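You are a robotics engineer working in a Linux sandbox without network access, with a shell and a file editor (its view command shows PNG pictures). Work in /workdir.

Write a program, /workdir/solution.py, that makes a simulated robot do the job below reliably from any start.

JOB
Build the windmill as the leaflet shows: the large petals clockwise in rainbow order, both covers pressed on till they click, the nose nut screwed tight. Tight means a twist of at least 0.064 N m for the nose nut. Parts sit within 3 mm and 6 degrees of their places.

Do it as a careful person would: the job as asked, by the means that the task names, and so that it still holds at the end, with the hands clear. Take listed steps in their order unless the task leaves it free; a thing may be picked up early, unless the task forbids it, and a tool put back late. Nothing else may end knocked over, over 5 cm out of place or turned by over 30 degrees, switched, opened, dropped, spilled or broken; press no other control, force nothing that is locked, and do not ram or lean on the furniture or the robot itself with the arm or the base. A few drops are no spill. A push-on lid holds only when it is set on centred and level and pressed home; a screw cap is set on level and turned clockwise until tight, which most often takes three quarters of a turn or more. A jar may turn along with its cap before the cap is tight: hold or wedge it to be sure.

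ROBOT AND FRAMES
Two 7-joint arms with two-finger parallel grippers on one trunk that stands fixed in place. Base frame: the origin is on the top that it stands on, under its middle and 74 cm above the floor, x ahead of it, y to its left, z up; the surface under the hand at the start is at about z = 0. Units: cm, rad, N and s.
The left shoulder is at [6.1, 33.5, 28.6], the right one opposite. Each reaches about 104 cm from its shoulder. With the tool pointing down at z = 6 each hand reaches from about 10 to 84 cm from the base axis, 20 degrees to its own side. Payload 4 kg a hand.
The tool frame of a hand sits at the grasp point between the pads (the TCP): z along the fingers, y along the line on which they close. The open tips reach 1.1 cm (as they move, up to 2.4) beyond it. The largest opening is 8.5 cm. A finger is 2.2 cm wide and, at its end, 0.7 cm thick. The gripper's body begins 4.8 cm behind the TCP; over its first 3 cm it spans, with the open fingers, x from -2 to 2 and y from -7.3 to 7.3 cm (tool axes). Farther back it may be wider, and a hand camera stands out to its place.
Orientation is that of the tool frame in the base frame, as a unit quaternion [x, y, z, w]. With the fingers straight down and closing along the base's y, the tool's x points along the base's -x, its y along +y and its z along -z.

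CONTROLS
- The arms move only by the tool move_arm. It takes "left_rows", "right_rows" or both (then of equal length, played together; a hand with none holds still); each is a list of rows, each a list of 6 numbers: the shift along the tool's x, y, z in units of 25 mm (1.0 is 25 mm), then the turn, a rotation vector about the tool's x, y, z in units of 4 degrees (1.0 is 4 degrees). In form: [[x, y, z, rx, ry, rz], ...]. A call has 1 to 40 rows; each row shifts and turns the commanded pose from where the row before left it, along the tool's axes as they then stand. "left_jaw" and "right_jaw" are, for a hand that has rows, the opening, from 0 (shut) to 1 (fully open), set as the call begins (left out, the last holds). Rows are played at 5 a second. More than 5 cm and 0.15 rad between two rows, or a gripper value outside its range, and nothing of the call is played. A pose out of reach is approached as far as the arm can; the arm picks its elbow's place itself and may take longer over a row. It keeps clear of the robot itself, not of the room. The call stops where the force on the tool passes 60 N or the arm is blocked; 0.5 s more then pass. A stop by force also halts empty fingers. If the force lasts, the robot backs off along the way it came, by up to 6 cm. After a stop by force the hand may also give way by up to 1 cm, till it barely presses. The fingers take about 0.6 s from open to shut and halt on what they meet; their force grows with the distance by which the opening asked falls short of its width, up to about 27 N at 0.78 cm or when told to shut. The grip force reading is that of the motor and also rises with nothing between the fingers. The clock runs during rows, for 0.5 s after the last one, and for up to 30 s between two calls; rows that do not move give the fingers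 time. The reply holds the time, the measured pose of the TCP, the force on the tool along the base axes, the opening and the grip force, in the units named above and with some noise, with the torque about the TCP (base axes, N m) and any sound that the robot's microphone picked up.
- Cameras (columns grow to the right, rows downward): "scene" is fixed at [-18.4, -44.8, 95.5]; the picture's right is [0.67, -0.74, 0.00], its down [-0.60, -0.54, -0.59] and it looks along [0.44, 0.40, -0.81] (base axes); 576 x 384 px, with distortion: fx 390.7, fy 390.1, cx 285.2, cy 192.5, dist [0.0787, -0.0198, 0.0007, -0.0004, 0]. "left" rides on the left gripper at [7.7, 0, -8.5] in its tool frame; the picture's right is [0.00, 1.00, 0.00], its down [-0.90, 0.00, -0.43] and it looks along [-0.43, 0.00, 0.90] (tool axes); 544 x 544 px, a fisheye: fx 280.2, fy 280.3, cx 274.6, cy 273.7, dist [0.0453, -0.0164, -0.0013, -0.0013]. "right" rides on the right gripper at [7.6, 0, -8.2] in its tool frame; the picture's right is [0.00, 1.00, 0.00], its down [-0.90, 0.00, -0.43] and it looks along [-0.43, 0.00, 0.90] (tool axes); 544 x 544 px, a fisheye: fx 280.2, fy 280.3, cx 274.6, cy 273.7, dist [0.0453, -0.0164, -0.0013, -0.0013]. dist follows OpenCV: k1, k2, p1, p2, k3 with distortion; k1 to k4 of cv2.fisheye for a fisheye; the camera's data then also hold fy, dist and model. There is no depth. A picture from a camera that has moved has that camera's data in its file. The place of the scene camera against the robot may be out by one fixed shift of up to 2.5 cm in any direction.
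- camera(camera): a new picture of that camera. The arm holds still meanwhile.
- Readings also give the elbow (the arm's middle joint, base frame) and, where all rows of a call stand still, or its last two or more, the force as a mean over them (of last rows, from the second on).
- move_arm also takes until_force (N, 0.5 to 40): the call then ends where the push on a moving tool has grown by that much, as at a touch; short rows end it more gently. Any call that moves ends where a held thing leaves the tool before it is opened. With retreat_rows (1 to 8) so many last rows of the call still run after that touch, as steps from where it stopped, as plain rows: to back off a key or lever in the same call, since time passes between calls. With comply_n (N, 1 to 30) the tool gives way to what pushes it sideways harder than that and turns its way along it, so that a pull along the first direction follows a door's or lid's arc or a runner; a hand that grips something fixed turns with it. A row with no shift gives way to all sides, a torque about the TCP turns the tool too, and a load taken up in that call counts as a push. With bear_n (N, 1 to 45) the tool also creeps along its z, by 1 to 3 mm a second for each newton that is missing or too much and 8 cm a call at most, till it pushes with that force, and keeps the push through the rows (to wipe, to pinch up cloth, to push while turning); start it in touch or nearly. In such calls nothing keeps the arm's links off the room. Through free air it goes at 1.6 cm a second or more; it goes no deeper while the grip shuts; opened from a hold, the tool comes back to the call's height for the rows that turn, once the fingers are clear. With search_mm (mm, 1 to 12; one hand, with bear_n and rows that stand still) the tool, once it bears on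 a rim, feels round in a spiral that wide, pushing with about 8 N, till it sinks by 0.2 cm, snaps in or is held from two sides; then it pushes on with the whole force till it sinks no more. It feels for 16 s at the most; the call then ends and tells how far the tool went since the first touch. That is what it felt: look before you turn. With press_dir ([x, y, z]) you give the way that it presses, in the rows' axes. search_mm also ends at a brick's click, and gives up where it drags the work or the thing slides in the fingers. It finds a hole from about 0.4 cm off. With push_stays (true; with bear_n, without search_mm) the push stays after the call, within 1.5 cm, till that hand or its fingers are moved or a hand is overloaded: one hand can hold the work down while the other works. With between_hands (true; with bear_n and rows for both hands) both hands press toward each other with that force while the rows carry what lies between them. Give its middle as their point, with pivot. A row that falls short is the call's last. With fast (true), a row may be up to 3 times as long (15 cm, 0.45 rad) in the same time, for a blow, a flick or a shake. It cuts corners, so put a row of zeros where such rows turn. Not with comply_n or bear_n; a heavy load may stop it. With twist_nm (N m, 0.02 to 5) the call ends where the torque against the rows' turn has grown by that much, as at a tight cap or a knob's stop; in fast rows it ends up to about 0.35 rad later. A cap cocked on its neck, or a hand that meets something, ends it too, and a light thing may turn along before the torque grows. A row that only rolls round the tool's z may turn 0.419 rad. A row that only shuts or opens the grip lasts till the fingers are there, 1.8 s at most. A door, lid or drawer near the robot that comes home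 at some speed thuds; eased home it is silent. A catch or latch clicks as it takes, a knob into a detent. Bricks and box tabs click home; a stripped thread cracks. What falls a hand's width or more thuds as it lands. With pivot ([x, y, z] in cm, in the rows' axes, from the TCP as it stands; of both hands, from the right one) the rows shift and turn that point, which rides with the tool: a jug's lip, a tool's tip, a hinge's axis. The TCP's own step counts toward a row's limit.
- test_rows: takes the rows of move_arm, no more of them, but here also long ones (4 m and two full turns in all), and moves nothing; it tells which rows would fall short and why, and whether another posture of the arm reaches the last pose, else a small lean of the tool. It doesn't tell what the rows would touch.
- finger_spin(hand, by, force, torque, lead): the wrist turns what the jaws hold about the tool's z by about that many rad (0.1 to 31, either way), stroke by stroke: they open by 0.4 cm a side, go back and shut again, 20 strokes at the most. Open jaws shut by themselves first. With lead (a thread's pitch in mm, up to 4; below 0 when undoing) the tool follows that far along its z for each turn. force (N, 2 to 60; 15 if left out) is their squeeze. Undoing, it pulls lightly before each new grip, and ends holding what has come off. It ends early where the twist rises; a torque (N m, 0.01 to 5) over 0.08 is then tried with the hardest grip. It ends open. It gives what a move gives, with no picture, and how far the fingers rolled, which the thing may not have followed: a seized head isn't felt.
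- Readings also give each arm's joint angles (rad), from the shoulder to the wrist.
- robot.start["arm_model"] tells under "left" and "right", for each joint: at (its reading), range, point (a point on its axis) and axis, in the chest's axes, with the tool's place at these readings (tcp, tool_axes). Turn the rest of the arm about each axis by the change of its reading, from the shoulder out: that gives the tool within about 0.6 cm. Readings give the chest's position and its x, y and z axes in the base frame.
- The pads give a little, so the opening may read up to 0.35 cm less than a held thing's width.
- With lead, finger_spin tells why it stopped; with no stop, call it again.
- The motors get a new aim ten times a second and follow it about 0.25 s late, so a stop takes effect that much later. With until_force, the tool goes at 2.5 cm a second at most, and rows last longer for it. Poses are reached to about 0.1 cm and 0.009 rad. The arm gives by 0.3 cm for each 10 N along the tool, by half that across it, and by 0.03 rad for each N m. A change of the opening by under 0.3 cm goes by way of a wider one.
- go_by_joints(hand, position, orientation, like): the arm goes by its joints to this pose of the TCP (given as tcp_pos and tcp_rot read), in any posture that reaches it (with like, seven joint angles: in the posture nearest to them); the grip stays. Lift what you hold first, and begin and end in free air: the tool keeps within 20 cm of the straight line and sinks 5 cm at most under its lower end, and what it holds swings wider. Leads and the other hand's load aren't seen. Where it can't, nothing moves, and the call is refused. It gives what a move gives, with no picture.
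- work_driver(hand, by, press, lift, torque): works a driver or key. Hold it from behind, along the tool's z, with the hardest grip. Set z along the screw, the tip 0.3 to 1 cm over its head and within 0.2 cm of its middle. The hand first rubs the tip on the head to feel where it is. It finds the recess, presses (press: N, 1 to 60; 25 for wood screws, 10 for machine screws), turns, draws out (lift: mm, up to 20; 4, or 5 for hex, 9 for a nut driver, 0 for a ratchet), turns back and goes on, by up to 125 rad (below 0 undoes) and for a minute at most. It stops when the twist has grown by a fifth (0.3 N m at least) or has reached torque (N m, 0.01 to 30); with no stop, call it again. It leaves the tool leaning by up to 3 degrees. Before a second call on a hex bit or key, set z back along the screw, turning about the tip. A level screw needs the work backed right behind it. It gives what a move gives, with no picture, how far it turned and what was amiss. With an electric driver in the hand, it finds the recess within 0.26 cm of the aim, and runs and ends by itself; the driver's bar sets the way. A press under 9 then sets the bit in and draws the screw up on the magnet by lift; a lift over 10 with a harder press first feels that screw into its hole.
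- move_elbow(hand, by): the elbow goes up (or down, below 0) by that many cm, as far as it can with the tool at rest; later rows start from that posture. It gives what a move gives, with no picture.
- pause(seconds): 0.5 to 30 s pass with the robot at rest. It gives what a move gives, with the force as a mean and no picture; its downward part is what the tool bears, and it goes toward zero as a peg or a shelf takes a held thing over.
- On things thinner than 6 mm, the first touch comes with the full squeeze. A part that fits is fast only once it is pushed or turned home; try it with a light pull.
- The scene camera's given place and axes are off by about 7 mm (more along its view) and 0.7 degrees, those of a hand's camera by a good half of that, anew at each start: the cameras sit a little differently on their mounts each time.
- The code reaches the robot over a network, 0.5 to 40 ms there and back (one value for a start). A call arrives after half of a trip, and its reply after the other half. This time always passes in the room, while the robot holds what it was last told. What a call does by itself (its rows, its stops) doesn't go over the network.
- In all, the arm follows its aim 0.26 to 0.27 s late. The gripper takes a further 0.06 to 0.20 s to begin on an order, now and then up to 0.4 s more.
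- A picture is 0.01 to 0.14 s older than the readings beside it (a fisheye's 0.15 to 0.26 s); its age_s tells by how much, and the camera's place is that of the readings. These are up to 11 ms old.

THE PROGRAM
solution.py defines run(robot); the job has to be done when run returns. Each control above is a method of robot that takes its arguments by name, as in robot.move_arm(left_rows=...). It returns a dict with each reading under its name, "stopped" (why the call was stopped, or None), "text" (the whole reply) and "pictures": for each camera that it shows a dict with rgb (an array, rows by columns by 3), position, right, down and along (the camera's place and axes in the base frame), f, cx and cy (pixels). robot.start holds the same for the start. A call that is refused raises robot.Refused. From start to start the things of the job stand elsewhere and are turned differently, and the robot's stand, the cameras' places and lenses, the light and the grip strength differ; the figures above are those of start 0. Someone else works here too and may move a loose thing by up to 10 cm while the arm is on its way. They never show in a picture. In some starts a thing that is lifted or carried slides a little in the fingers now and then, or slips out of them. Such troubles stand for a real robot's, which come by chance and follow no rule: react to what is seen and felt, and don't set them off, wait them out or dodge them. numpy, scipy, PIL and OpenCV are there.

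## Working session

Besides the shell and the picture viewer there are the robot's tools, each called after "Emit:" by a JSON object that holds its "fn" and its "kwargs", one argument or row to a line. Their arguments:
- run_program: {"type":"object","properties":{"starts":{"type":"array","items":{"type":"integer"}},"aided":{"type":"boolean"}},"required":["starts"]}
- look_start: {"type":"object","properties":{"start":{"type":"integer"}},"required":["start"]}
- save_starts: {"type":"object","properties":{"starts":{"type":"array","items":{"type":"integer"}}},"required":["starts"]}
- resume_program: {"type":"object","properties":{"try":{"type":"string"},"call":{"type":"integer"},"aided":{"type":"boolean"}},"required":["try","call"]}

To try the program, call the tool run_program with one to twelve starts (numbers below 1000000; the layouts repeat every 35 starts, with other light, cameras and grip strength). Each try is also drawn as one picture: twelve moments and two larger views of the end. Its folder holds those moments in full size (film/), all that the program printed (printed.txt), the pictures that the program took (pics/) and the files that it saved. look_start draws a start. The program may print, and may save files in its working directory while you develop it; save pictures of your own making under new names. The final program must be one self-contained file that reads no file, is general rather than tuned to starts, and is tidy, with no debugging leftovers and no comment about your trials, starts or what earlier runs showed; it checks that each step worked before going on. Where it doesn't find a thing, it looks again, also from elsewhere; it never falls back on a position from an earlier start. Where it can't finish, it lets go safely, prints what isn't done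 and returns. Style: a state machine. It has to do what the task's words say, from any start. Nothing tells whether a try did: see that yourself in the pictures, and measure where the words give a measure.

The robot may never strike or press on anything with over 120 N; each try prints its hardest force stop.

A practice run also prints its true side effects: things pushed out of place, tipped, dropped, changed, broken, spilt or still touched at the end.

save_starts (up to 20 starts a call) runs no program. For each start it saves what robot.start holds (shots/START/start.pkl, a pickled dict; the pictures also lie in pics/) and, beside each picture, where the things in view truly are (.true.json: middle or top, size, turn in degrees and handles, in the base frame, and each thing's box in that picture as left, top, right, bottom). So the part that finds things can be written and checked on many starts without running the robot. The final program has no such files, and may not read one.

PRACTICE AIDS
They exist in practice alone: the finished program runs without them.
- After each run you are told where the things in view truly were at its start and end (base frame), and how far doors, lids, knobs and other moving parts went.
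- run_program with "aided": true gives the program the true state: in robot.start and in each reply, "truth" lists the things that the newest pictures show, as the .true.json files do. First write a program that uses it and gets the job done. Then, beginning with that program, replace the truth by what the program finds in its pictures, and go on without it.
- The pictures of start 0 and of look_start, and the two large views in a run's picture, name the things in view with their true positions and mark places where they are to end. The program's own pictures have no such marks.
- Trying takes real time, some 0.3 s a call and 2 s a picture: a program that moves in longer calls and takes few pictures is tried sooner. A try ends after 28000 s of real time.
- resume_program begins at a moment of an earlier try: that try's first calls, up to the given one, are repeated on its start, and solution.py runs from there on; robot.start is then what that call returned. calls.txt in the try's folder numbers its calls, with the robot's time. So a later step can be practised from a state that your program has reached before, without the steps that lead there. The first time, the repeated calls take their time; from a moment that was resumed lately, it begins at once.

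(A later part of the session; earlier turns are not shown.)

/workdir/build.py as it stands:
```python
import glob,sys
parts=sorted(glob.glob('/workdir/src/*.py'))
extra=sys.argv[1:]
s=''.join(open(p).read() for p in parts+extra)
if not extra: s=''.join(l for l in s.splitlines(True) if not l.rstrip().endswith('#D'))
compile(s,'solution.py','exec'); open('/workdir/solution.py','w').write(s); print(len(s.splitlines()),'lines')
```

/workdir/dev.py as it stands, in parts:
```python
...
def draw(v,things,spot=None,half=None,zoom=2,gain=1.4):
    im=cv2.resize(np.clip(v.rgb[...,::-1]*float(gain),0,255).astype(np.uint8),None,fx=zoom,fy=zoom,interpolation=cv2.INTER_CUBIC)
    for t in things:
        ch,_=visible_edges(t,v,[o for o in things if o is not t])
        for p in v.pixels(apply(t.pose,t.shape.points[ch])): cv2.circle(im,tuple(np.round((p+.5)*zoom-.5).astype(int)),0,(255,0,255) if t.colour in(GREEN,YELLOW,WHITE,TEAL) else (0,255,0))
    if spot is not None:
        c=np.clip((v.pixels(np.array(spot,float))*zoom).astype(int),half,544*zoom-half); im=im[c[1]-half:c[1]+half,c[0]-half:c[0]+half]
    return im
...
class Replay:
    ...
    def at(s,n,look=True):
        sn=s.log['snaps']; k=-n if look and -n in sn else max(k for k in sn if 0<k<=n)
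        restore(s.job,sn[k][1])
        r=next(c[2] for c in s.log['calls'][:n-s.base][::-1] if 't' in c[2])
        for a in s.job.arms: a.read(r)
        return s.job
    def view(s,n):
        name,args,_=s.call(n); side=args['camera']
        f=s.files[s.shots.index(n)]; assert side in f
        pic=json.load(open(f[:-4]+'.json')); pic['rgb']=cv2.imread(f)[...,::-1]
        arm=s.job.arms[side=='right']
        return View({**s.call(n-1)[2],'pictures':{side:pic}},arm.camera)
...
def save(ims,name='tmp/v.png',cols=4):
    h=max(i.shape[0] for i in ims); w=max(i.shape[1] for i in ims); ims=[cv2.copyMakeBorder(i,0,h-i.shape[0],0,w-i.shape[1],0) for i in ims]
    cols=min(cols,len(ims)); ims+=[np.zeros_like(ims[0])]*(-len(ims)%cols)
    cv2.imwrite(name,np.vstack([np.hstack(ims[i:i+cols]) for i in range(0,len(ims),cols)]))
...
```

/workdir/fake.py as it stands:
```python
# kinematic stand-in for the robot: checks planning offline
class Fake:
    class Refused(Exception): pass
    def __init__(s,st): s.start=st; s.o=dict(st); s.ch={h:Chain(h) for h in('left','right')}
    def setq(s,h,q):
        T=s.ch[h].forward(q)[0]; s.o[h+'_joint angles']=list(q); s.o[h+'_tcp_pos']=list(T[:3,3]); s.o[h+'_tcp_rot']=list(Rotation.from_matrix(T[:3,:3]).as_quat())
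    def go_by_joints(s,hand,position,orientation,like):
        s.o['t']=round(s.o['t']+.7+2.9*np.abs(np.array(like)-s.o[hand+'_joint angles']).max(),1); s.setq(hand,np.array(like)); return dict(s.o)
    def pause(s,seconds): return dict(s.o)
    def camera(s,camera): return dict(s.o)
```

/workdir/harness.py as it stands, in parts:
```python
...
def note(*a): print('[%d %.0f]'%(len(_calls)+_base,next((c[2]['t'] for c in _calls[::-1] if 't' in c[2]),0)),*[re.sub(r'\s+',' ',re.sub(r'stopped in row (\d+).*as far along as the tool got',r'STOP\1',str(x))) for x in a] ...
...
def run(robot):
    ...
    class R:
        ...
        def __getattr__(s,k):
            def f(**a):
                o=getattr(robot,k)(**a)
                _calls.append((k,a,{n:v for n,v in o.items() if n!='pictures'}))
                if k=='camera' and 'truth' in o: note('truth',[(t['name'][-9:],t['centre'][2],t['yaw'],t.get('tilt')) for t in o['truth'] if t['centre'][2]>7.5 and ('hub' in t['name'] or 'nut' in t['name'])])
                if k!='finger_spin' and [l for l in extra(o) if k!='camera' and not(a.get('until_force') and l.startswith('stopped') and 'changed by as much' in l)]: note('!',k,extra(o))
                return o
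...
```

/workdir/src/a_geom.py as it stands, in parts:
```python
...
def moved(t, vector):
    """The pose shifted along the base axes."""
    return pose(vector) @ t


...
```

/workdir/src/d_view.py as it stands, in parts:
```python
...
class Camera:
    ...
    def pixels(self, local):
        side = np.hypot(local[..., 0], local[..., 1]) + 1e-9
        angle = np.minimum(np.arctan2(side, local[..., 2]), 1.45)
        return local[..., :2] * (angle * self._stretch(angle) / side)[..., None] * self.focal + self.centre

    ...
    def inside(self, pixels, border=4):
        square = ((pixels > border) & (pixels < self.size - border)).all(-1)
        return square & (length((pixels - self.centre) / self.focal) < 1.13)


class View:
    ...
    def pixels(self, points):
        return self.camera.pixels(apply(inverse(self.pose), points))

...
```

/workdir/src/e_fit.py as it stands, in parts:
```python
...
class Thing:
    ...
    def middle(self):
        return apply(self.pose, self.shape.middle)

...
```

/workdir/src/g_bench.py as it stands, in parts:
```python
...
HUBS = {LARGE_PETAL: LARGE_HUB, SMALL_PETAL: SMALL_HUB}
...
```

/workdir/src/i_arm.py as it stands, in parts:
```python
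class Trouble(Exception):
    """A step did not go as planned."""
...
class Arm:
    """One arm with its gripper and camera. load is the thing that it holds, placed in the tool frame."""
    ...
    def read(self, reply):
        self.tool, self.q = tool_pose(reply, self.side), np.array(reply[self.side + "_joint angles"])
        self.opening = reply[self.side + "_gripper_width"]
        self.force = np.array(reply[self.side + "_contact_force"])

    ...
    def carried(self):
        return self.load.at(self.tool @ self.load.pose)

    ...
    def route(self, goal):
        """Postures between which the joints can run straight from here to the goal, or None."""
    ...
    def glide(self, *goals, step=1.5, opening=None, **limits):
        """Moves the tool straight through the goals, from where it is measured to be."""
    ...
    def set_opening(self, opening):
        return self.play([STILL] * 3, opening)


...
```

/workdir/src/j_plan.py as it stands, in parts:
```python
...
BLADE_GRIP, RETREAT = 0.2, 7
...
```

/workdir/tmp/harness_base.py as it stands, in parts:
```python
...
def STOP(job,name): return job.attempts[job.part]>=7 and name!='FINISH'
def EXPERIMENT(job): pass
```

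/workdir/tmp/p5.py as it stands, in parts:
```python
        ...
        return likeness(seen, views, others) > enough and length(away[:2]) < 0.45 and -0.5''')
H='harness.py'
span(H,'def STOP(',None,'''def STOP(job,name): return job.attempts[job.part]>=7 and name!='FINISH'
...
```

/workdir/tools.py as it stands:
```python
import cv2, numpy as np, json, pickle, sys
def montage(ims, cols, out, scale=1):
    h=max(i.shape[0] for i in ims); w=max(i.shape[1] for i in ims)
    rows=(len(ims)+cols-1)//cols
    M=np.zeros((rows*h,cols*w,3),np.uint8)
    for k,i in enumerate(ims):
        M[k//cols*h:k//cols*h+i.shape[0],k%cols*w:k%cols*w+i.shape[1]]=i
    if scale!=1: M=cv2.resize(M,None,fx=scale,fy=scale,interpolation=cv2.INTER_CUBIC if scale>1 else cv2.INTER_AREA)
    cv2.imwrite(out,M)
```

```bash
cd /workdir && cat > tmp/drops.py <<'E'
def EXPERIMENT(job):
    rnd=np.random.default_rng(int(abs(job.arms[0].tool[:3,3].sum())*100)+SEED); doom=[None]; done=set()
    def drop(arm,why):
        doom[0]=None; note('FORCED',why,job.part.name,arm.carried.middle.round(1))
        load,arm.load=arm.load,None
        arm.set_opening(arm.opening+3); arm.load=load; arm.set_opening(0); note('FORCED but still held',arm.opening)
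    take,travel,gate,thread=job.take,Arm.travel,job.pass_gate,job.find_thread
    def take2(arm,place,held):
        take(arm,place,held)
        if job.part not in done and len(done)<MOST and rnd.random()<CHANCE[job.part.shape in HUBS]:
            done.add(job.part); doom[0]=rnd.choice(['transit','transit','transit','hover']+['fake']*2*(arm.grip.width==BLADE_GRIP))
    def travel2(arm,route):
        if arm.load and doom[0]=='fake':
            doom[0]=None; note('FORCED fake'); arm.opening=0; raise Trouble('it has slipped out of the fingers')
        if arm.load and doom[0]=='transit':
            k=rnd.integers(len(route)); a=([arm.q]+route)[k]
            travel(arm,route[:k]+[a+(route[k]-a)*rnd.uniform(.15,1)]); drop(arm,'transit')
        travel(arm,route)
    def before(inner):
        def outer(*a):
            if doom[0]=='hover': job.arm.glide(moved(job.arm.tool,rnd.uniform([-.5,-.5,0],[.5,.5,2]))); drop(job.arm,'hover')
            return inner(*a)
        return outer
    job.take,Arm.travel,job.pass_gate,job.find_thread=take2,travel2,before(gate),before(thread)
SEED,MOST,CHANCE=0,5,(0.4,0.2)
E
python3 - <<'E'
s=open('tmp/harness_base.py').read()
s=s.replace("def EXPERIMENT(job): pass",open('tmp/drops.py').read())
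s=s.replace("                if k=='camera' and 'truth' in o: note('truth',[(t['name'][-9:],t['centre'][2],t['yaw'],t.get('tilt')) for t in o['truth'] if t['centre'][2]>7.5 and ('hub' in t['name'] or 'nut' in t['name'])])\n","")
open('harness.py','w').write(s)
E
python3 build.py harness.py; cat summ.py
```

```text
2728 lines
import sys,re,glob
def odd(l):
    w=l.split()[2:]
    if not w: return False
    k=w[0]
    if k in('TROUBLE','refused','found','stop','real','Traceback','in','LAY_DOWN','CRACK','X'): return k!='in' and k!='LAY_DOWN'
    if k=='!': return 'heard: snap' not in l
    if k=='gate': return 'STOP' in l
    if k=='thread': return True
    if k=='press': return not l.rstrip().endswith('snap') or float(w[1])>10
    if k=='rest': return 'False' in l
    if k=='confirm': return float(w[1])<.45
    if k=='find_hold': v=[float(x) for x in re.findall(r'-?\d+\.\d*',l.split(']',1)[1])]; return v[0]<.45 or max(map(abs,v[1:]))>.15
    if k=='hub': return w[1]=='not' or float(w[1])<.42 or abs(float(w[2]))>.08
    if k=='seated?': v=[float(x) for x in re.findall(r'-?\d+\.\d*',l.split(']',1)[1])]; return v[0]<.5 or max(map(abs,v[1:3]))>.25 or v[3]>.4
    if k=='spin': return 'twist' not in l and 'None' not in l
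    if k=='PLAN': return float(l.split('cost')[1].split()[0])>17
    return False
for f in sys.argv[1:]:
    for d in sorted(glob.glob(f'/workdir/runs/{f}*'),key=lambda d:(d.split('start')[0],int(d.split('start')[1]))):
        print('==',d.split('/')[-1]); part='';last=None
        for l in open(d+'/notes.txt'):
            l=l.rstrip()
            if ' PLAN ' in l: part=' '.join(l.split('PLAN ')[1].split('cost')[0].split())
            try: o=odd(l)
            except Exception: o=True
            if o:
                key=re.sub(r'[\d.]+','',l)
                if key==last and ' ! ' in l: continue
                last=key
                print(re.sub(r'^\[(\d+) \d+\]',r'\1',l)[:150 if 'Traceback' not in l else 2000],'<%s>'%part if part and 'real' not in l else ''); part=''
```

Emit:
{"fn": "run_program", "kwargs": {
  "starts": [20,21,22,23,24],
  "aided": true
}}

```text
start 20: the program ran to its end; ended at 2238 s after 1138 calls; force stops 0; side effects: none; picture: runs/026_start20/film.png
truly, at the start (base frame, cm): axle collar middle [27.8, 33.9, 0.7], turned 52.0 degrees; large hub middle [18.2, 45.3, 2.0], turned 6.0 degrees; large petal middle [35.0, 22.1, 1.8], turned 53.0 degrees; large petal middle [23.6, 14.2, 1.2], turned -94.0 degrees; large petal middle [60.7, -25.7, 1.2], turned 107.0 degrees; large petal middle [43.8, 41.5, 1.2], turned -92.0 degrees; large petal middle [15.4, -23.5, 1.2], turned 18.0 degrees; large petal middle [6.5, 22.5, 1.2], turned 3.0 degrees; small hub middle [20.7, -38.7, 2.0], turned 28.0 degrees; small petal middle [42.5, -32.6, 1.4], turned -72.0 degrees; small petal middle [39.3, -5.0, 1.4], turned -154.0 degrees; small petal middle [54.0, 0.7, 1.4], turned 174.0 degrees; large hub cover middle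 [36.1, 55.7, 0.8], turned -65.0 degrees; small hub cover middle [30.9, -20.9, 0.8], turned 75.0 degrees; nose nut middle [38.8, -17.4, 0.9], turned -46.0 degrees; windmill stick middle [47.1, 7.0, 8.0], turned -90.0 degrees
truly, at the end (base frame, cm): large hub middle [33.9, 7.0, 6.0], turned 2.0 degrees; large petal middle [41.8, 7.1, 6.4], turned 2.0 degrees; large petal middle [38.0, 0.3, 6.4], turned -58.0 degrees; large petal middle [30.2, 0.1, 6.4], turned -118.0 degrees; large petal middle [26.1, 6.8, 6.4], turned -178.0 degrees; large petal middle [29.9, 13.7, 6.4], turned 122.0 degrees; large petal middle [37.7, 13.8, 6.4], turned 62.0 degrees; small hub middle [34.0, 7.0, 11.1], turned -4.0 degrees; small petal middle [38.7, 6.7, 11.1], turned -4.0 degrees; small petal middle [31.8, 11.2, 11.1], turned 116.0 degrees; small petal middle [31.3, 3.0, 11.1], turned -124.0 degrees; large hub cover middle [33.9, 7.0, 8.3], turned -144.0 degrees; small hub cover middle [34.0, 7.0, 13.4], turned 66.0 degrees; nose nut middle [34.0, 7.0, 15.2], turned -26.0 degrees
collar: it has slipped out of the fingers
orange petal: it has slipped out of the fingers
red petal: something is no longer where it was
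purple petal: the left arm has no free way
small hub: it has slipped out of the fingers
small petal 1: it has slipped out of the fingers
small petal 1: it has slipped out of the fingers
small petal 2: it has slipped out of the fingers
The windmill is built.

start 21: the program ran to its end; ended at 465 s after 162 calls; force stops 0; side effects: none; picture: runs/026_start21/film.png
truly, at the start (base frame, cm): axle collar middle [35.2, 6.4, 0.7], turned -29.0 degrees; large hub middle [31.0, 37.7, 2.0], turned -161.0 degrees; large petal middle [37.9, 22.9, 1.2], turned -119.0 degrees; large petal middle [11.6, -19.1, 1.2], turned -160.0 degrees; large petal middle [51.5, -24.6, 2.2], turned 177.0 degrees; large petal middle [44.1, 6.2, 1.2], turned -92.0 degrees; large petal middle [31.6, -25.5, 1.6], turned -7.0 degrees; large petal middle [18.2, 24.2, 1.2], turned 10.0 degrees; small hub middle [29.5, -42.1, 2.0], turned -67.0 degrees; small petal middle [55.8, -34.3, 1.4], turned 159.0 degrees; small petal middle [34.4, -14.5, 1.4], turned -37.0 degrees; small petal middle [16.4, -9.0, 1.4], turned -124.0 degrees; large hub cover middle [43.7, 39.5, 0.8], turned -94.0 degrees; small hub cover middle [46.6, -41.5, 0.8], turned -85.0 degrees; nose nut middle [9.6, 1.2, 0.9], turned -38.0 degrees; windmill stick middle [47.1, -3.0, 8.0], turned -90.0 degrees
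truly, at the end (base frame, cm): axle collar middle [30.8, 12.4, 0.8], turned 20.0 degrees; large hub middle [31.0, 37.7, 2.0], turned -161.0 degrees; large petal middle [37.9, 22.9, 1.2], turned -119.0 degrees; large petal middle [51.5, -24.6, 2.2], turned 177.0 degrees; large petal middle [44.1, 6.2, 1.2], turned -92.0 degrees; large petal middle [31.6, -25.5, 1.6], turned -7.0 degrees; large petal middle [18.2, 24.2, 1.2], turned 10.0 degrees; small hub middle [29.5, -42.1, 2.0], turned -67.0 degrees; small petal middle [55.8, -34.3, 1.4], turned 159.0 degrees; small petal middle [34.4, -14.5, 1.4], turned -37.0 degrees; large hub cover middle [43.7, 39.5, 0.8], turned -94.0 degrees; small hub cover middle [46.6, -41.5, 0.8], turned -85.0 degrees; nose nut middle [9.6, 1.2, 0.9], turned -38.0 degrees; windmill stick middle [47.1, -3.0, 8.0], turned -90.0 degrees; leaflet middle [62.2, 25.2, 13.3], turned -85.0 degrees
collar: it has slipped out of the fingers
collar: there is no way to pick it up
collar: the fingers did not close on it as they should
collar: there is no way to pick it up
collar: something is no longer where it was
collar: there is no way to pick it up
collar: the fingers did not close on it as they should

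start 22: the program ran to its end; ended at 743 s after 296 calls; force stops 0; side effects: none; picture: runs/026_start22/film.png
truly, at the start (base frame, cm): axle collar middle [11.5, -1.1, 0.7], turned 8.0 degrees; large hub middle [23.6, 25.6, 2.0], turned -105.0 degrees; large petal middle [17.1, -10.7, 1.2], turned -120.0 degrees; large petal middle [24.5, -41.3, 1.5], turned 1.0 degrees; large petal middle [41.9, -41.6, 2.9], turned -90.0 degrees; large petal middle [45.4, -1.6, 1.4], turned 59.0 degrees; large petal middle [36.3, -27.2, 1.2], turned 123.0 degrees; large petal middle [25.1, 5.6, 2.9], turned 90.0 degrees; small hub middle [30.6, -69.5, 2.0], turned 71.0 degrees; small petal middle [55.6, -23.7, 1.4], turned 149.0 degrees; small petal middle [30.4, -52.0, 1.4], turned 148.0 degrees; small petal middle [65.0, -25.9, 1.4], turned 129.0 degrees; large hub cover middle [43.9, 21.4, 0.8], turned 171.0 degrees; small hub cover middle [49.5, -52.7, 0.8], turned 109.0 degrees; nose nut middle [50.7, -12.9, 0.9], turned -99.0 degrees; windmill stick middle [47.1, -18.0, 8.0], turned -90.0 degrees
truly, at the end (base frame, cm): axle collar middle [20.5, -24.4, 0.8], turned 157.0 degrees; large hub middle [23.6, 25.6, 2.0], turned -105.0 degrees; large petal middle [17.1, -10.7, 1.2], turned -120.0 degrees; large petal middle [24.5, -41.3, 1.5], turned 1.0 degrees; large petal middle [41.9, -41.6, 2.9], turned -90.0 degrees; large petal middle [45.4, -1.6, 1.4], turned 59.0 degrees; large petal middle [36.3, -27.2, 1.2], turned 123.0 degrees; large petal middle [25.1, 5.6, 2.9], turned 90.0 degrees; small hub middle [30.6, -69.5, 2.0], turned 71.0 degrees; small petal middle [55.6, -23.7, 1.4], turned 149.0 degrees; small petal middle [30.4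, -52.0, 1.4], turned 148.0 degrees; small petal middle [65.0, -25.9, 1.4], turned 129.0 degrees; small hub cover middle [49.5, -52.7, 0.8], turned 109.0 degrees; windmill stick middle [47.1, -18.0, 8.0], turned -90.0 degrees
collar: it has slipped out of the fingers
collar: the fingers met something on their way in
collar: the fingers did not close on it as they should
collar: the fingers met something on their way in
collar: the fingers did not close on it as they should
collar: the fingers did not close on it as they should
collar: something is no longer where it was

start 23: the program ran to its end; ended at 1937 s after 1016 calls; force stops 0; side effects: mill petal small is still touched; picture: runs/026_start23/film.png
truly, at the start (base frame, cm): axle collar middle [43.6, 48.4, 0.7], turned 52.0 degrees; large hub middle [16.6, 58.8, 2.0], turned 165.0 degrees; large petal middle [34.1, 45.7, 1.2], turned 75.0 degrees; large petal middle [47.7, -20.5, 1.2], turned -99.0 degrees; large petal middle [21.1, -11.0, 1.2], turned 129.0 degrees; large petal middle [32.2, 27.4, 1.2], turned 13.0 degrees; large petal middle [59.2, -8.8, 1.2], turned 73.0 degrees; large petal middle [19.0, 43.0, 1.2], turned -153.0 degrees; small hub middle [28.4, 7.9, 2.0], turned 2.0 degrees; small petal middle [63.2, 7.4, 1.4], turned 26.0 degrees; small petal middle [15.8, 16.2, 1.4], turned -157.0 degrees; small petal middle [33.5, -16.6, 1.4], turned -85.0 degrees; large hub cover middle [42.1, 59.9, 0.8], turned -134.0 degrees; small hub cover middle [16.8, -22.4, 0.8], turned 178.0 degrees; nose nut middle [7.3, 11.0, 0.9], turned 101.0 degrees; windmill stick middle [47.1, 17.0, 8.0], turned -90.0 degrees
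truly, at the end (base frame, cm): axle collar middle [34.0, 17.0, 3.3], turned -2.0 degrees; large hub middle [34.0, 17.0, 6.0], turned 114.0 degrees; large petal middle [37.1, 9.8, 6.4], turned -66.0 degrees; large petal middle [29.4, 10.7, 6.4], turned -126.0 degrees; large petal middle [26.2, 17.9, 6.4], turned 174.0 degrees; large petal middle [30.9, 24.1, 6.4], turned 114.0 degrees; large petal middle [38.6, 23.3, 6.4], turned 54.0 degrees; large petal middle [41.7, 16.1, 6.4], turned -6.0 degrees; small hub middle [34.0, 17.0, 11.1], turned 30.0 degrees; small petal middle [63.2, 7.4, 1.4], turned 26.0 degrees; small petal middle [15.8, 16.2, 1.4], turned -157.0 degrees; small petal middle [44.2, -19.3, 11.0], turned -47.0 degrees; large hub cover middle [34.0, 17.0, 8.3], turned -163.0 degrees; small hub cover middle [16.8, -22.4, 0.8], turned 178.0 degrees; nose nut middle [7.3, 11.0, 0.9], turned 101.0 degrees; windmill stick middle [47.1, 17.0, 8.0], turned -90.0 degrees
large hub: it has slipped out of the fingers
red petal: it has slipped out of the fingers
orange petal: it has slipped out of the fingers
small petal 1: it has slipped out of the fingers
small petal 1: it is not seen between the hands
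small petal 1: it is not seen between the hands
small petal 1: it has slipped out of the fingers
small petal 1: it is not seen between the hands

start 24: the program ran to its end; ended at 2334 s after 1125 calls; force stops 0; side effects: none; picture: runs/026_start24/film.png
truly, at the start (base frame, cm): axle collar middle [31.3, 8.5, 0.7], turned 54.0 degrees; large hub middle [32.3, 36.1, 2.0], turned 32.0 degrees; large petal middle [41.8, 6.8, 1.2], turned -93.0 degrees; large petal middle [13.6, -21.2, 1.2], turned -59.0 degrees; large petal middle [36.9, -25.2, 1.7], turned 70.0 degrees; large petal middle [46.3, 29.7, 1.2], turned 48.0 degrees; large petal middle [18.5, 0.4, 1.2], turned 142.0 degrees; large petal middle [17.6, 18.9, 1.2], turned 78.0 degrees; small hub middle [19.1, -40.1, 2.0], turned -6.0 degrees; small petal middle [57.4, -28.1, 1.4], turned 99.0 degrees; small petal middle [27.3, -10.5, 1.4], turned 97.0 degrees; small petal middle [45.8, -11.6, 0.9], turned 38.0 degrees; large hub cover middle [44.6, 43.2, 0.8], turned -10.0 degrees; small hub cover middle [32.6, -41.8, 0.8], turned -139.0 degrees; nose nut middle [50.6, -37.2, 0.9], turned -151.0 degrees; leaflet middle [64.5, 24.5, 13.3], turned -93.0 degrees
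truly, at the end (base frame, cm): large hub middle [34.0, -3.0, 6.0], turned -19.0 degrees; large petal middle [41.3, -5.7, 6.4], turned -19.0 degrees; large petal middle [35.3, -10.7, 6.4], turned -79.0 degrees; large petal middle [28.0, -8.0, 6.4], turned -139.0 degrees; large petal middle [26.7, -0.3, 6.4], turned 161.0 degrees; large petal middle [32.7, 4.7, 6.4], turned 101.0 degrees; large petal middle [40.0, 2.0, 6.4], turned 41.0 degrees; small hub middle [34.0, -3.0, 11.1], turned -33.0 degrees; small petal middle [38.0, -5.6, 11.1], turned -33.0 degrees; small petal middle [29.7, -5.2, 11.1], turned -153.0 degrees; small petal middle [34.2, 1.8, 11.1], turned 87.0 degrees; large hub cover middle [34.0, -3.0, 8.3], turned -87.0 degrees; small hub cover middle [34.0, -3.0, 13.4], turned -141.0 degrees; nose nut middle [34.0, -3.0, 15.2], turned -76.0 degrees
collar: it has slipped out of the fingers
large hub: it has slipped out of the fingers
yellow petal: it has slipped out of the fingers
blue petal: the left arm has no free way
small petal 2: it has slipped out of the fingers
nose nut: it has slipped out of the fingers
The windmill is built.
```

```bash
cd /workdir && for s in 21 22; do echo == $s; sed -n '/FORCED/,$p' runs/026_start$s/notes.txt | grep -v "RECOVER\|in seat" | cut -c1-190 | head -60; done
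```

```text
== 21
[52 135] FORCED transit collar [33.2 7. 14.4]
[53 136] ! move_arm ['heard: thud']
[54 138] TROUBLE it has slipped out of the fingers
[54 138] SEARCH
[66 162] found collar [ 31.634 -23.466 1.295] 1.57
[66 162] SHOVE
[66 162] TROUBLE there is no way to pick it up
[66 162] SEARCH
[78 197] found collar [31.057 12.836 0.894] 1.25
[78 197] PLAN collar  left cost 4.7 w 1.8 dir [ 0.79 -0. 0.62] [31. 13. 1.]
[88 229] confirm 0.50 136 0.50 [ 0.3 -0.14 0.13 -0.14 -0.28 -0.09]
[93 235] shut 2.23 of 1.8
[94 236] TROUBLE the fingers did not close on it as they should
[96 239] SEARCH
[105 256] found collar [ 31.994 -24.32 1.139] 0.86
[105 256] SHOVE
[105 256] TROUBLE there is no way to pick it up
[105 256] SEARCH
[117 310] found collar [30.847 13.401 0.7 ] 0.0
[117 310] PLAN collar  left cost 5.9 w 1.8 dir [ 0.54 -0. 0.84] [31. 13. 1.]
[125 342] TROUBLE something is no longer where it was
[125 342] SEARCH
[135 368] found collar [ 31.501 -23.651 1.259] 0.63
[135 368] SHOVE
[135 368] TROUBLE there is no way to pick it up
[135 368] SEARCH
[147 414] found collar [30.87 13.016 0.7 ] 0.0
[147 414] PLAN collar  left cost 6.4 w 1.8 dir [-0.57 -0. 0.82] [31. 13. 1.]
[157 458] confirm 0.30 162 0.34 [ 0.03 -0.16 0. -0. 0. 0.01]
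[161 463] shut 2.17 of 1.8
[162 465] TROUBLE the fingers did not close on it as they should
[162 465] stop
[162 465] real 482 cpu 141 MB 297
== 22
[136 313] FORCED hover collar [ 33.9 -18.2 17.3]
[137 315] ! move_arm ['heard: thud']
[138 316] TROUBLE it has slipped out of the fingers
[140 319] SEARCH
[151 344] found collar [ 29.323 -28.832 0.685] 0.18
[151 344] PLAN collar  right cost 5.3 w 1.8 dir [ 0.79 -0. 0.62] [ 29. -29. 1.]
[159 377] confirm 0.47 153 0.50 [-0.15 -0.18 -0.31 -0.17 0.14 0.06]
[161 380] TROUBLE the fingers met something on their way in
[165 385] SEARCH
[175 411] found collar [ 29.394 -28.771 0.693] 0.25
[175 411] PLAN collar  left cost 4.3 w 1.8 dir [ 0.67 -0. 0.74] [ 29. -29. 1.]
[184 449] confirm 0.49 136 0.51 [ 0.02 0.1 -0.29 0.09 -0.05 0.05]
[188 454] shut 2.15 of 1.8
[189 456] TROUBLE the fingers did not close on it as they should
[193 462] SEARCH
[205 493] found collar [ 29.338 -28.785 0.838] 0.49
[205 493] PLAN collar  left cost 4.7 w 1.8 dir [-0.57 -0. 0.82] [ 29. -29. 1.]
[214 523] confirm 0.45 134 0.54 [-0.06 0.05 -0.09 -0.21 0.19 0.03]
[215 525] ! move_arm ['left hand out of reach, approached as far as the arm can: row 4 (row 4: joint 4 at its end (1 is at the shoulder); short by 0.4 cm and 0.07 rad)']
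[216 526] ! move_arm ['left hand out of reach, approached as far as the arm can: row 2 (row 2: joint 4 at its end (1 is at the shoulder); short by 0.4 cm and 0.017 rad)']
[217 527] ! move_arm ['left hand out of reach, approached as far as the arm can: row 2 (row 2: joint 4 at its end (1 is at the shoulder); short by 0.3 cm and 0.017 rad)']
[218 528] ! move_arm ['left hand out of reach, approached as far as the arm can: row 2 (row 2: joint 4 at its end (1 is at the shoulder); short by 0.4 cm and 0.017 rad)']
[219 530] TROUBLE the fingers met something on their way in
[220 532] SEARCH
[232 563] found collar [ 29.294 -28.693 0.95 ] 0.31
[232 563] PLAN collar  right cost 4.4 w 1.8 dir [ 0.54 -0. 0.84] [ 29. -29. 1.]
[239 588] confirm 0.32 136 0.33 [-0.05 0.12 -0.32 0.09 0.01 -0.02]
[243 594] shut 2.12 of 1.8
[244 595] TROUBLE the fingers did not close on it as they should
[246 598] SEARCH
[257 626] found collar [ 29.315 -28.676 0.683] 0.23
[257 626] PLAN collar  left cost 4.8 w 1.8 dir [ 0.88 -0. 0.47] [ 29. -29. 1.]
[266 664] confirm 0.43 161 0.47 [-0.05 -0.2 -0.18 -0.17 -0.05 0.03]
[272 671] shut 2.16 of 1.8
[273 673] TROUBLE the fingers did not close on it as they should
[277 679] SEARCH
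[289 710] found collar [ 29.295 -28.946 0.841] 0.35
[289 710] PLAN collar  right cost 5.4 w 1.8 dir [-0.74 -0. 0.67] [ 29. -29. 1.]
[296 743] TROUBLE something is no longer where it was
[296 743] stop
[296 743] real 622 cpu 172 MB 331
```

```bash
cd /workdir && sed -n '/FORCED.*small petal/,$p' runs/026_start23/notes.txt | grep -v "RECOVER\|in seat" | cut -c1-190 | head -70; for s in 20 23 24; do echo == $s; grep "FORCED\|found\|TROUBLE\|real\|CHECK\|SHOVE" runs/026_start$s/notes.txt | cut -c1-120; done
```

```text
[957 1815] FORCED transit small petal 1 [ 25.5 -23.2 21.3]
[958 1818] ! move_arm ['heard: thud']
[959 1819] TROUBLE it has slipped out of the fingers
[959 1819] SEARCH
[969 1845] found small petal 1 [ 20.087 -28.721 1.618] 1.59
[969 1845] INSPECT
[980 1868] hub 0.67 0.003 [0 0 0]
[980 1868] seated? small hub 0.67 1846 [ 0.05 0.05 -0.03] [ 0.01 -0. -0. ]
[980 1868] PLAN small petal 1  right cost 15.4 w 0.2 dir [ 0.95 -0.27 0.15] [ 20. -29. 2.]
[989 1888] confirm 0.57 165 0.80 [-0. -0.01 0.01 0.01 0. 0.01]
[994 1894] shut 0.13 of 0.2
[998 1898] hold [0.28 0.06 0.04] True 0.88 0.13
[1004 1914] find_hold 2 0.50 [ 0.05 0.08 -0.03 -0.02 -0.01 0.02]
[1004 1914] HAND_OVER
[1014 1937] find_hold 2 0.24 [ 0.37 -0. -1.08 0.01 -0.02 0.03]
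[1014 1937] TROUBLE it is not seen between the hands
[1014 1937] stop
[1014 1937] real 1810 cpu 370 MB 412
== 20
[53 120] FORCED transit collar [33.6 26.4 19.1]
[55 123] TROUBLE it has slipped out of the fingers
[67 147] found collar [35.21 42.075 0.7 ] 0.0
[120 240] FORCED transit orange petal [25.8 22.2 12.9]
[122 244] TROUBLE it has slipped out of the fingers
[134 273] found orange petal [29.705 23.692 1.201] 0.67
[226 420] TROUBLE something is no longer where it was
[240 452] found red petal [36.553 21.988 1.684] 0.33
[457 808] TROUBLE the left arm has no free way
[576 1047] FORCED transit small hub [36.7 -9. 21.3]
[578 1050] TROUBLE it has slipped out of the fingers
[589 1075] found small hub [37.584 -7.811 2.459] 0.06
[668 1215] FORCED transit small petal 1 [30.9 7.9 23.3]
[670 1218] TROUBLE it has slipped out of the fingers
[681 1240] found small petal 1 [6.906 8.848 1.369] 2.29
[735 1350] TROUBLE it has slipped out of the fingers
[744 1370] found small petal 1 [ 28.454 -20.652 1.68 ] 1.58
[853 1571] FORCED transit small petal 2 [ 36.2 -13.4 38.7]
[855 1574] TROUBLE it has slipped out of the fingers
[865 1598] found small petal 2 [ 24.059 -26.359 1.449] 1.42
[1134 2238] real 2160 cpu 307 MB 443
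== 23
[145 269] FORCED transit large hub [36.4 35.2 18.4]
[147 272] TROUBLE it has slipped out of the fingers
[192 370] found large hub [36.49 31.994 3.307] 0.32
[275 518] FORCED hover red petal [35.8 9.8 11.2]
[277 522] TROUBLE it has slipped out of the fingers
[288 542] found red petal [39.215 11.297 1.485] 0.73
[360 669] FORCED hover orange petal [28.7 11.2 11.1]
[362 672] TROUBLE it has slipped out of the fingers
[373 693] found orange petal [29.941 7.087 0.715] 2.65
[389 725] SHOVE
[410 798] found orange petal [25.794 8.618 0.755] 2.65
[774 1431] TROUBLE it has slipped out of the fingers
[785 1458] found small petal 1 [ 63.166 -27.691 1.139] 2.59
[825 1538] TROUBLE it is not seen between the hands
[855 1598] found small petal 1 [ 47.763 -22.001 1.331] 2.3
[885 1666] TROUBLE it is not seen between the hands
[913 1726] found small petal 1 [ 39.088 -32.822 1.357] 2.29
[957 1815] FORCED transit small petal 1 [ 25.5 -23.2 21.3]
[959 1819] TROUBLE it has slipped out of the fingers
[969 1845] found small petal 1 [ 20.087 -28.721 1.618] 1.59
[1014 1937] TROUBLE it is not seen between the hands
[1014 1937] real 1810 cpu 370 MB 412
== 24
[51 135] FORCED transit collar [25. 15.1 17.9]
[53 138] TROUBLE it has slipped out of the fingers
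[63 164] found collar [19.419 10.595 0.7 ] 0.0
[214 434] FORCED hover large hub [34.5 -2.9 18.9]
[216 437] TROUBLE it has slipped out of the fingers
[230 462] found large hub [33.976 -3.026 5.986] 0.0
[332 636] FORCED transit yellow petal [ 32.8 -13.6 20.2]
[334 639] TROUBLE it has slipped out of the fingers
[343 662] found yellow petal [ 29.392 -14.268 0.727] 2.64
[355 688] SHOVE
[377 769] found yellow petal [ 24.368 -10.324 0.72 ] 2.64
[491 986] TROUBLE the left arm has no free way
[776 1492] FORCED hover small petal 2 [30.1 -5.9 14. ]
[778 1496] TROUBLE it has slipped out of the fingers
[792 1529] found small petal 2 [19.869 -5.936 1.404] 1.41
[1001 1913] FORCED transit nose nut [ 49. -23. 15.]
[1003 1916] TROUBLE it has slipped out of the fingers
[1012 1940] found nose nut [68.991 -2.494 1.313] 1.57
[1012 1940] SHOVE
[1031 2000] found nose nut [ 62.415 -10.706 1.362] 1.56
[1125 2334] real 2207 cpu 361 MB 422
```

```bash
cd /workdir && cat src/b_shape.py | head -135; cat > tmp/t24.py <<'E'
exec(open('dev.py').read())
ims=[]
for run,ns,spot in (('026_start21',(57,60,63,66,72,75,78,85,88),(30.8,12.4,.8)),('026_start22',(145,148,151,156,159,181,184),(29.3,-28.8,.8))):
    rp=Replay(run); print(rp.shots)
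    for n in [k for k in rp.shots if min(ns)<=k<=max(ns)]:
        job=rp.at(n); v=rp.view(n); c=job.bench.parts[0]
        p=v.pixels(np.array(spot))
        if not v.camera.inside(p[None]).all(): continue
        im=draw(v,[c] if c.pose is not None else [],spot,110,5,2.2); cv2.putText(im,str(n),(4,16),0,.5,(255,255,255)); ims.append(im)
save(ims,cols=7)
E
python3 tmp/t24.py
```

```text
# ----------------------------------------------------------------------------------------------
# Shapes: unions of convex solids, with the edges that a camera can see on them
# ----------------------------------------------------------------------------------------------

def box(x, y, z):
    return np.array(list(itertools.product(x, y, z)), float)


def circle(radius, z, n=32):
    a = np.arange(n) * 2 * np.pi / n
    return np.c_[radius * np.cos(a), radius * np.sin(a), np.full(n, z)]


def drum(*rings, n=32):
    """A round solid through rings given as (radius, height)."""
    return np.concatenate([circle(r, z, n) for r, z in rings])


def oblong(x, y, z):
    return np.array([[x[0], y[0], z], [x[1], y[0], z], [x[1], y[1], z], [x[0], y[1], z]], float)


def ring_normal(ring):
    return unit(np.cross(ring - ring.mean(0), np.roll(ring, -1, 0) - ring.mean(0)).sum(0))


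def slabs(ring):
    """Flat, convex solids that stand for a thin blade with this outline: two for its neck, one for the rest."""
    normal, count = ring_normal(ring), len(ring)
    for a, b in ((0, 3), (3, 6), (6, count // 2)):
        piece = ring[np.r_[a:b + 1, count - 1 - b:count - a]]
        flat = piece - np.outer((piece - piece.mean(0)) @ normal, normal)
        yield np.r_[flat + 0.05 * normal, flat - 0.05 * normal]


def hull_edges(hull):
    """The edges of a convex solid as (from, to, one face's normal, the other's, outward, sharp)."""
    for i, (face, near) in enumerate(zip(hull.simplices, hull.neighbors)):
        for k in range(3):
            n1, n2 = hull.equations[i, :3], hull.equations[near[k], :3]
            if near[k] > i and n1 @ n2 < 0.9999:
                yield hull.points[face[k - 1]], hull.points[face[k - 2]], n1, n2, unit(n1 + n2), n1 @ n2 < 0.5


def ring_edges(ring, is_blade):
    """The same for the outline of a blade or of a hole."""
    normal = ring_normal(ring)
    for a, b in zip(ring, np.roll(ring, -1, 0)):
        out = unit(np.cross(b - a, normal))
        yield (a, b, normal, -normal, out, True) if is_blade else (a, b, normal, normal, -out, True)


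class Shape:
    """solids: convex point sets. rims: outlines of holes. blades: outlines of thin sheets.

    sectors: how often it repeats round its axis. rests: pitch and roll, in degrees, as it lies on a table.
    Its lookalikes are the turns that leave a blade's outline as it is."""

    def __init__(self, solids, rims=(), blades=(), spacing=0.14, sectors=None, rests=((0, 0), (0, 90), (0, 180))):
        self.rests = [turn(Y * rad(pitch)) @ turn(X * rad(roll)) for pitch, roll in rests]
        self.solids, self.blades = list(solids), list(blades)
        self.phases = np.arange(0, 2 * np.pi / sectors - 1e-6, rad(10)) if sectors else [0.0]
        self.hulls = [ConvexHull(s) for s in self.solids + [s for b in blades for s in slabs(b)]]
        planes = [np.unique(h.equations.round(5), axis=0) for h in self.hulls]
        self.planes = np.concatenate(planes)
        self.first_plane = np.cumsum([0] + [len(p) for p in planes[:-1]])
        edges = [list(hull_edges(h)) for h in self.hulls[:len(solids)]]
        edges += [list(ring_edges(r, False)) for r in rims] + [list(ring_edges(b, True)) for b in blades]
        owner = np.repeat(np.arange(len(edges)), [len(group) for group in edges])
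        a, b, n1, n2, outward, sharp = (np.array(column) for column in zip(*itertools.chain(*edges)))
        counts = np.maximum(1, np.round(length(b - a) / spacing)).astype(int)
        which = np.repeat(np.arange(len(a)), counts)
        along = np.concatenate([(np.arange(c) + 0.5) / c for c in counts])
        self.points = a[which] + (b - a)[which] * along[:, None]
        self.tangents, self.normals = unit(b - a)[which], (n1[which], n2[which])
        self.outward, self.sharp = outward[which], sharp[which]
        self.frames = [np.r_[s, self.points[owner[which] == k]] for k, s in enumerate(self.solids)]
        corners = np.concatenate(self.solids + self.blades)
        self.corners = corners[ConvexHull(corners).vertices]
        self.middle = (corners.min(0) + corners.max(0)) / 2
        self.radius = length(corners - self.middle).max()
        centres = [blade.mean(0) for blade in blades]
        self.lookalikes = [pose(c) @ turn(X * np.pi) @ pose(-c) for c in centres]

    def hits(self, eye, points, short=0.0):
        """Whether the lines from the eye to the points, less a last bit, pass through the shape."""
        far, rays = length(points - eye), unit(points - eye)
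        near = length(np.cross(rays, self.middle - eye)) < self.radius
        out = np.zeros(len(points), bool)
        if near.any():
            slope = rays[near] @ self.planes[:, :3].T
            slope[np.abs(slope) < 1e-9] = 1e-9
            at = -(self.planes[:, :3] @ eye + self.planes[:, 3] + 0.012) / slope
            enter = np.maximum.reduceat(np.where(slope < 0, at, 0), self.first_plane, axis=1)
            leave = np.minimum.reduceat(np.where(slope > 0, at, 1e9), self.first_plane, axis=1)
            out[near] = ((enter < leave) & (enter < (far[near] - short)[:, None])).any(1)
        return out

    def distances(self, points):
        """A lower bound on the distance from each point to the shape, below zero inside it."""
        heights = points @ self.planes[:, :3].T + self.planes[:, 3]
        return np.maximum.reduceat(heights, self.first_plane, axis=-1).min(-1)

    def _scatter(self, count):
        """Random points on the outer surface, each with its normal times the area that it stands for."""
        triangles = np.concatenate([h.points[h.simplices] for h in self.hulls])
        normals = np.concatenate([h.equations[:, :3] for h in self.hulls])
        areas = length(np.cross(triangles[:, 1] - triangles[:, 0], triangles[:, 2] - triangles[:, 0])) / 2
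        random = np.random.default_rng(0)
        which = random.choice(len(areas), count, p=areas / areas.sum())
        points = np.einsum("nk,nkd->nd", random.dirichlet(np.ones(3), count), triangles[which])
        outer = self.distances(points + 0.02 * normals[which]) > 0
        return points[outer], normals[which][outer] * areas.sum() / count

    @cached_property
    def skin(self):
        """Evenly spread surface points, with their normals times the areas that they stand for."""
        points, normals = self._scatter(6000)
        chosen, nearest = [0], length(points - points[0])
        while len(chosen) < 170:
            chosen.append(nearest.argmax())
            nearest = np.minimum(nearest, length(points - points[chosen[-1]]))
        areas = np.bincount(cKDTree(points[chosen]).query(points)[1], length(normals))
        return points[chosen].astype(np.float32), (unit(normals[chosen]) * areas[:, None]).astype(np.float32)

    @cached_property
    def cloud(self):
        """Points all over the surface, about 3 mm apart, those on edges first."""
        points = np.concatenate(self.solids + [self.points, self._scatter(12000)[0]])
        return points[np.unique(np.floor(points / 0.3), axis=0, return_index=True)[1]]
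[5, 8, 11, 14, 17, 23, 26, 29, 32, 35, 40, 43, 51, 60, 63, 66, 72, 75, 78, 85, 88, 99, 102, 105, 111, 114, 117, 125, 129, 132, 135, 141, 144, 147, 154, 157]
[5, 8, 11, 14, 17, 22, 25, 28, 31, 34, 39, 42, 45, 49, 54, 60, 63, 66, 69, 73, 78, 81, 84, 88, 92, 97, 101, 104, 107, 111, 118, 121, 128, 132, 135, 145, 148, 151, 156, 159, 169, 172, 175, 181, 184, 199, 202, 205, 211, 214, 226, 229, 232, 236, 239, 251, 254, 257, 263, 266, 283, 286, 289, 293, 296]
```

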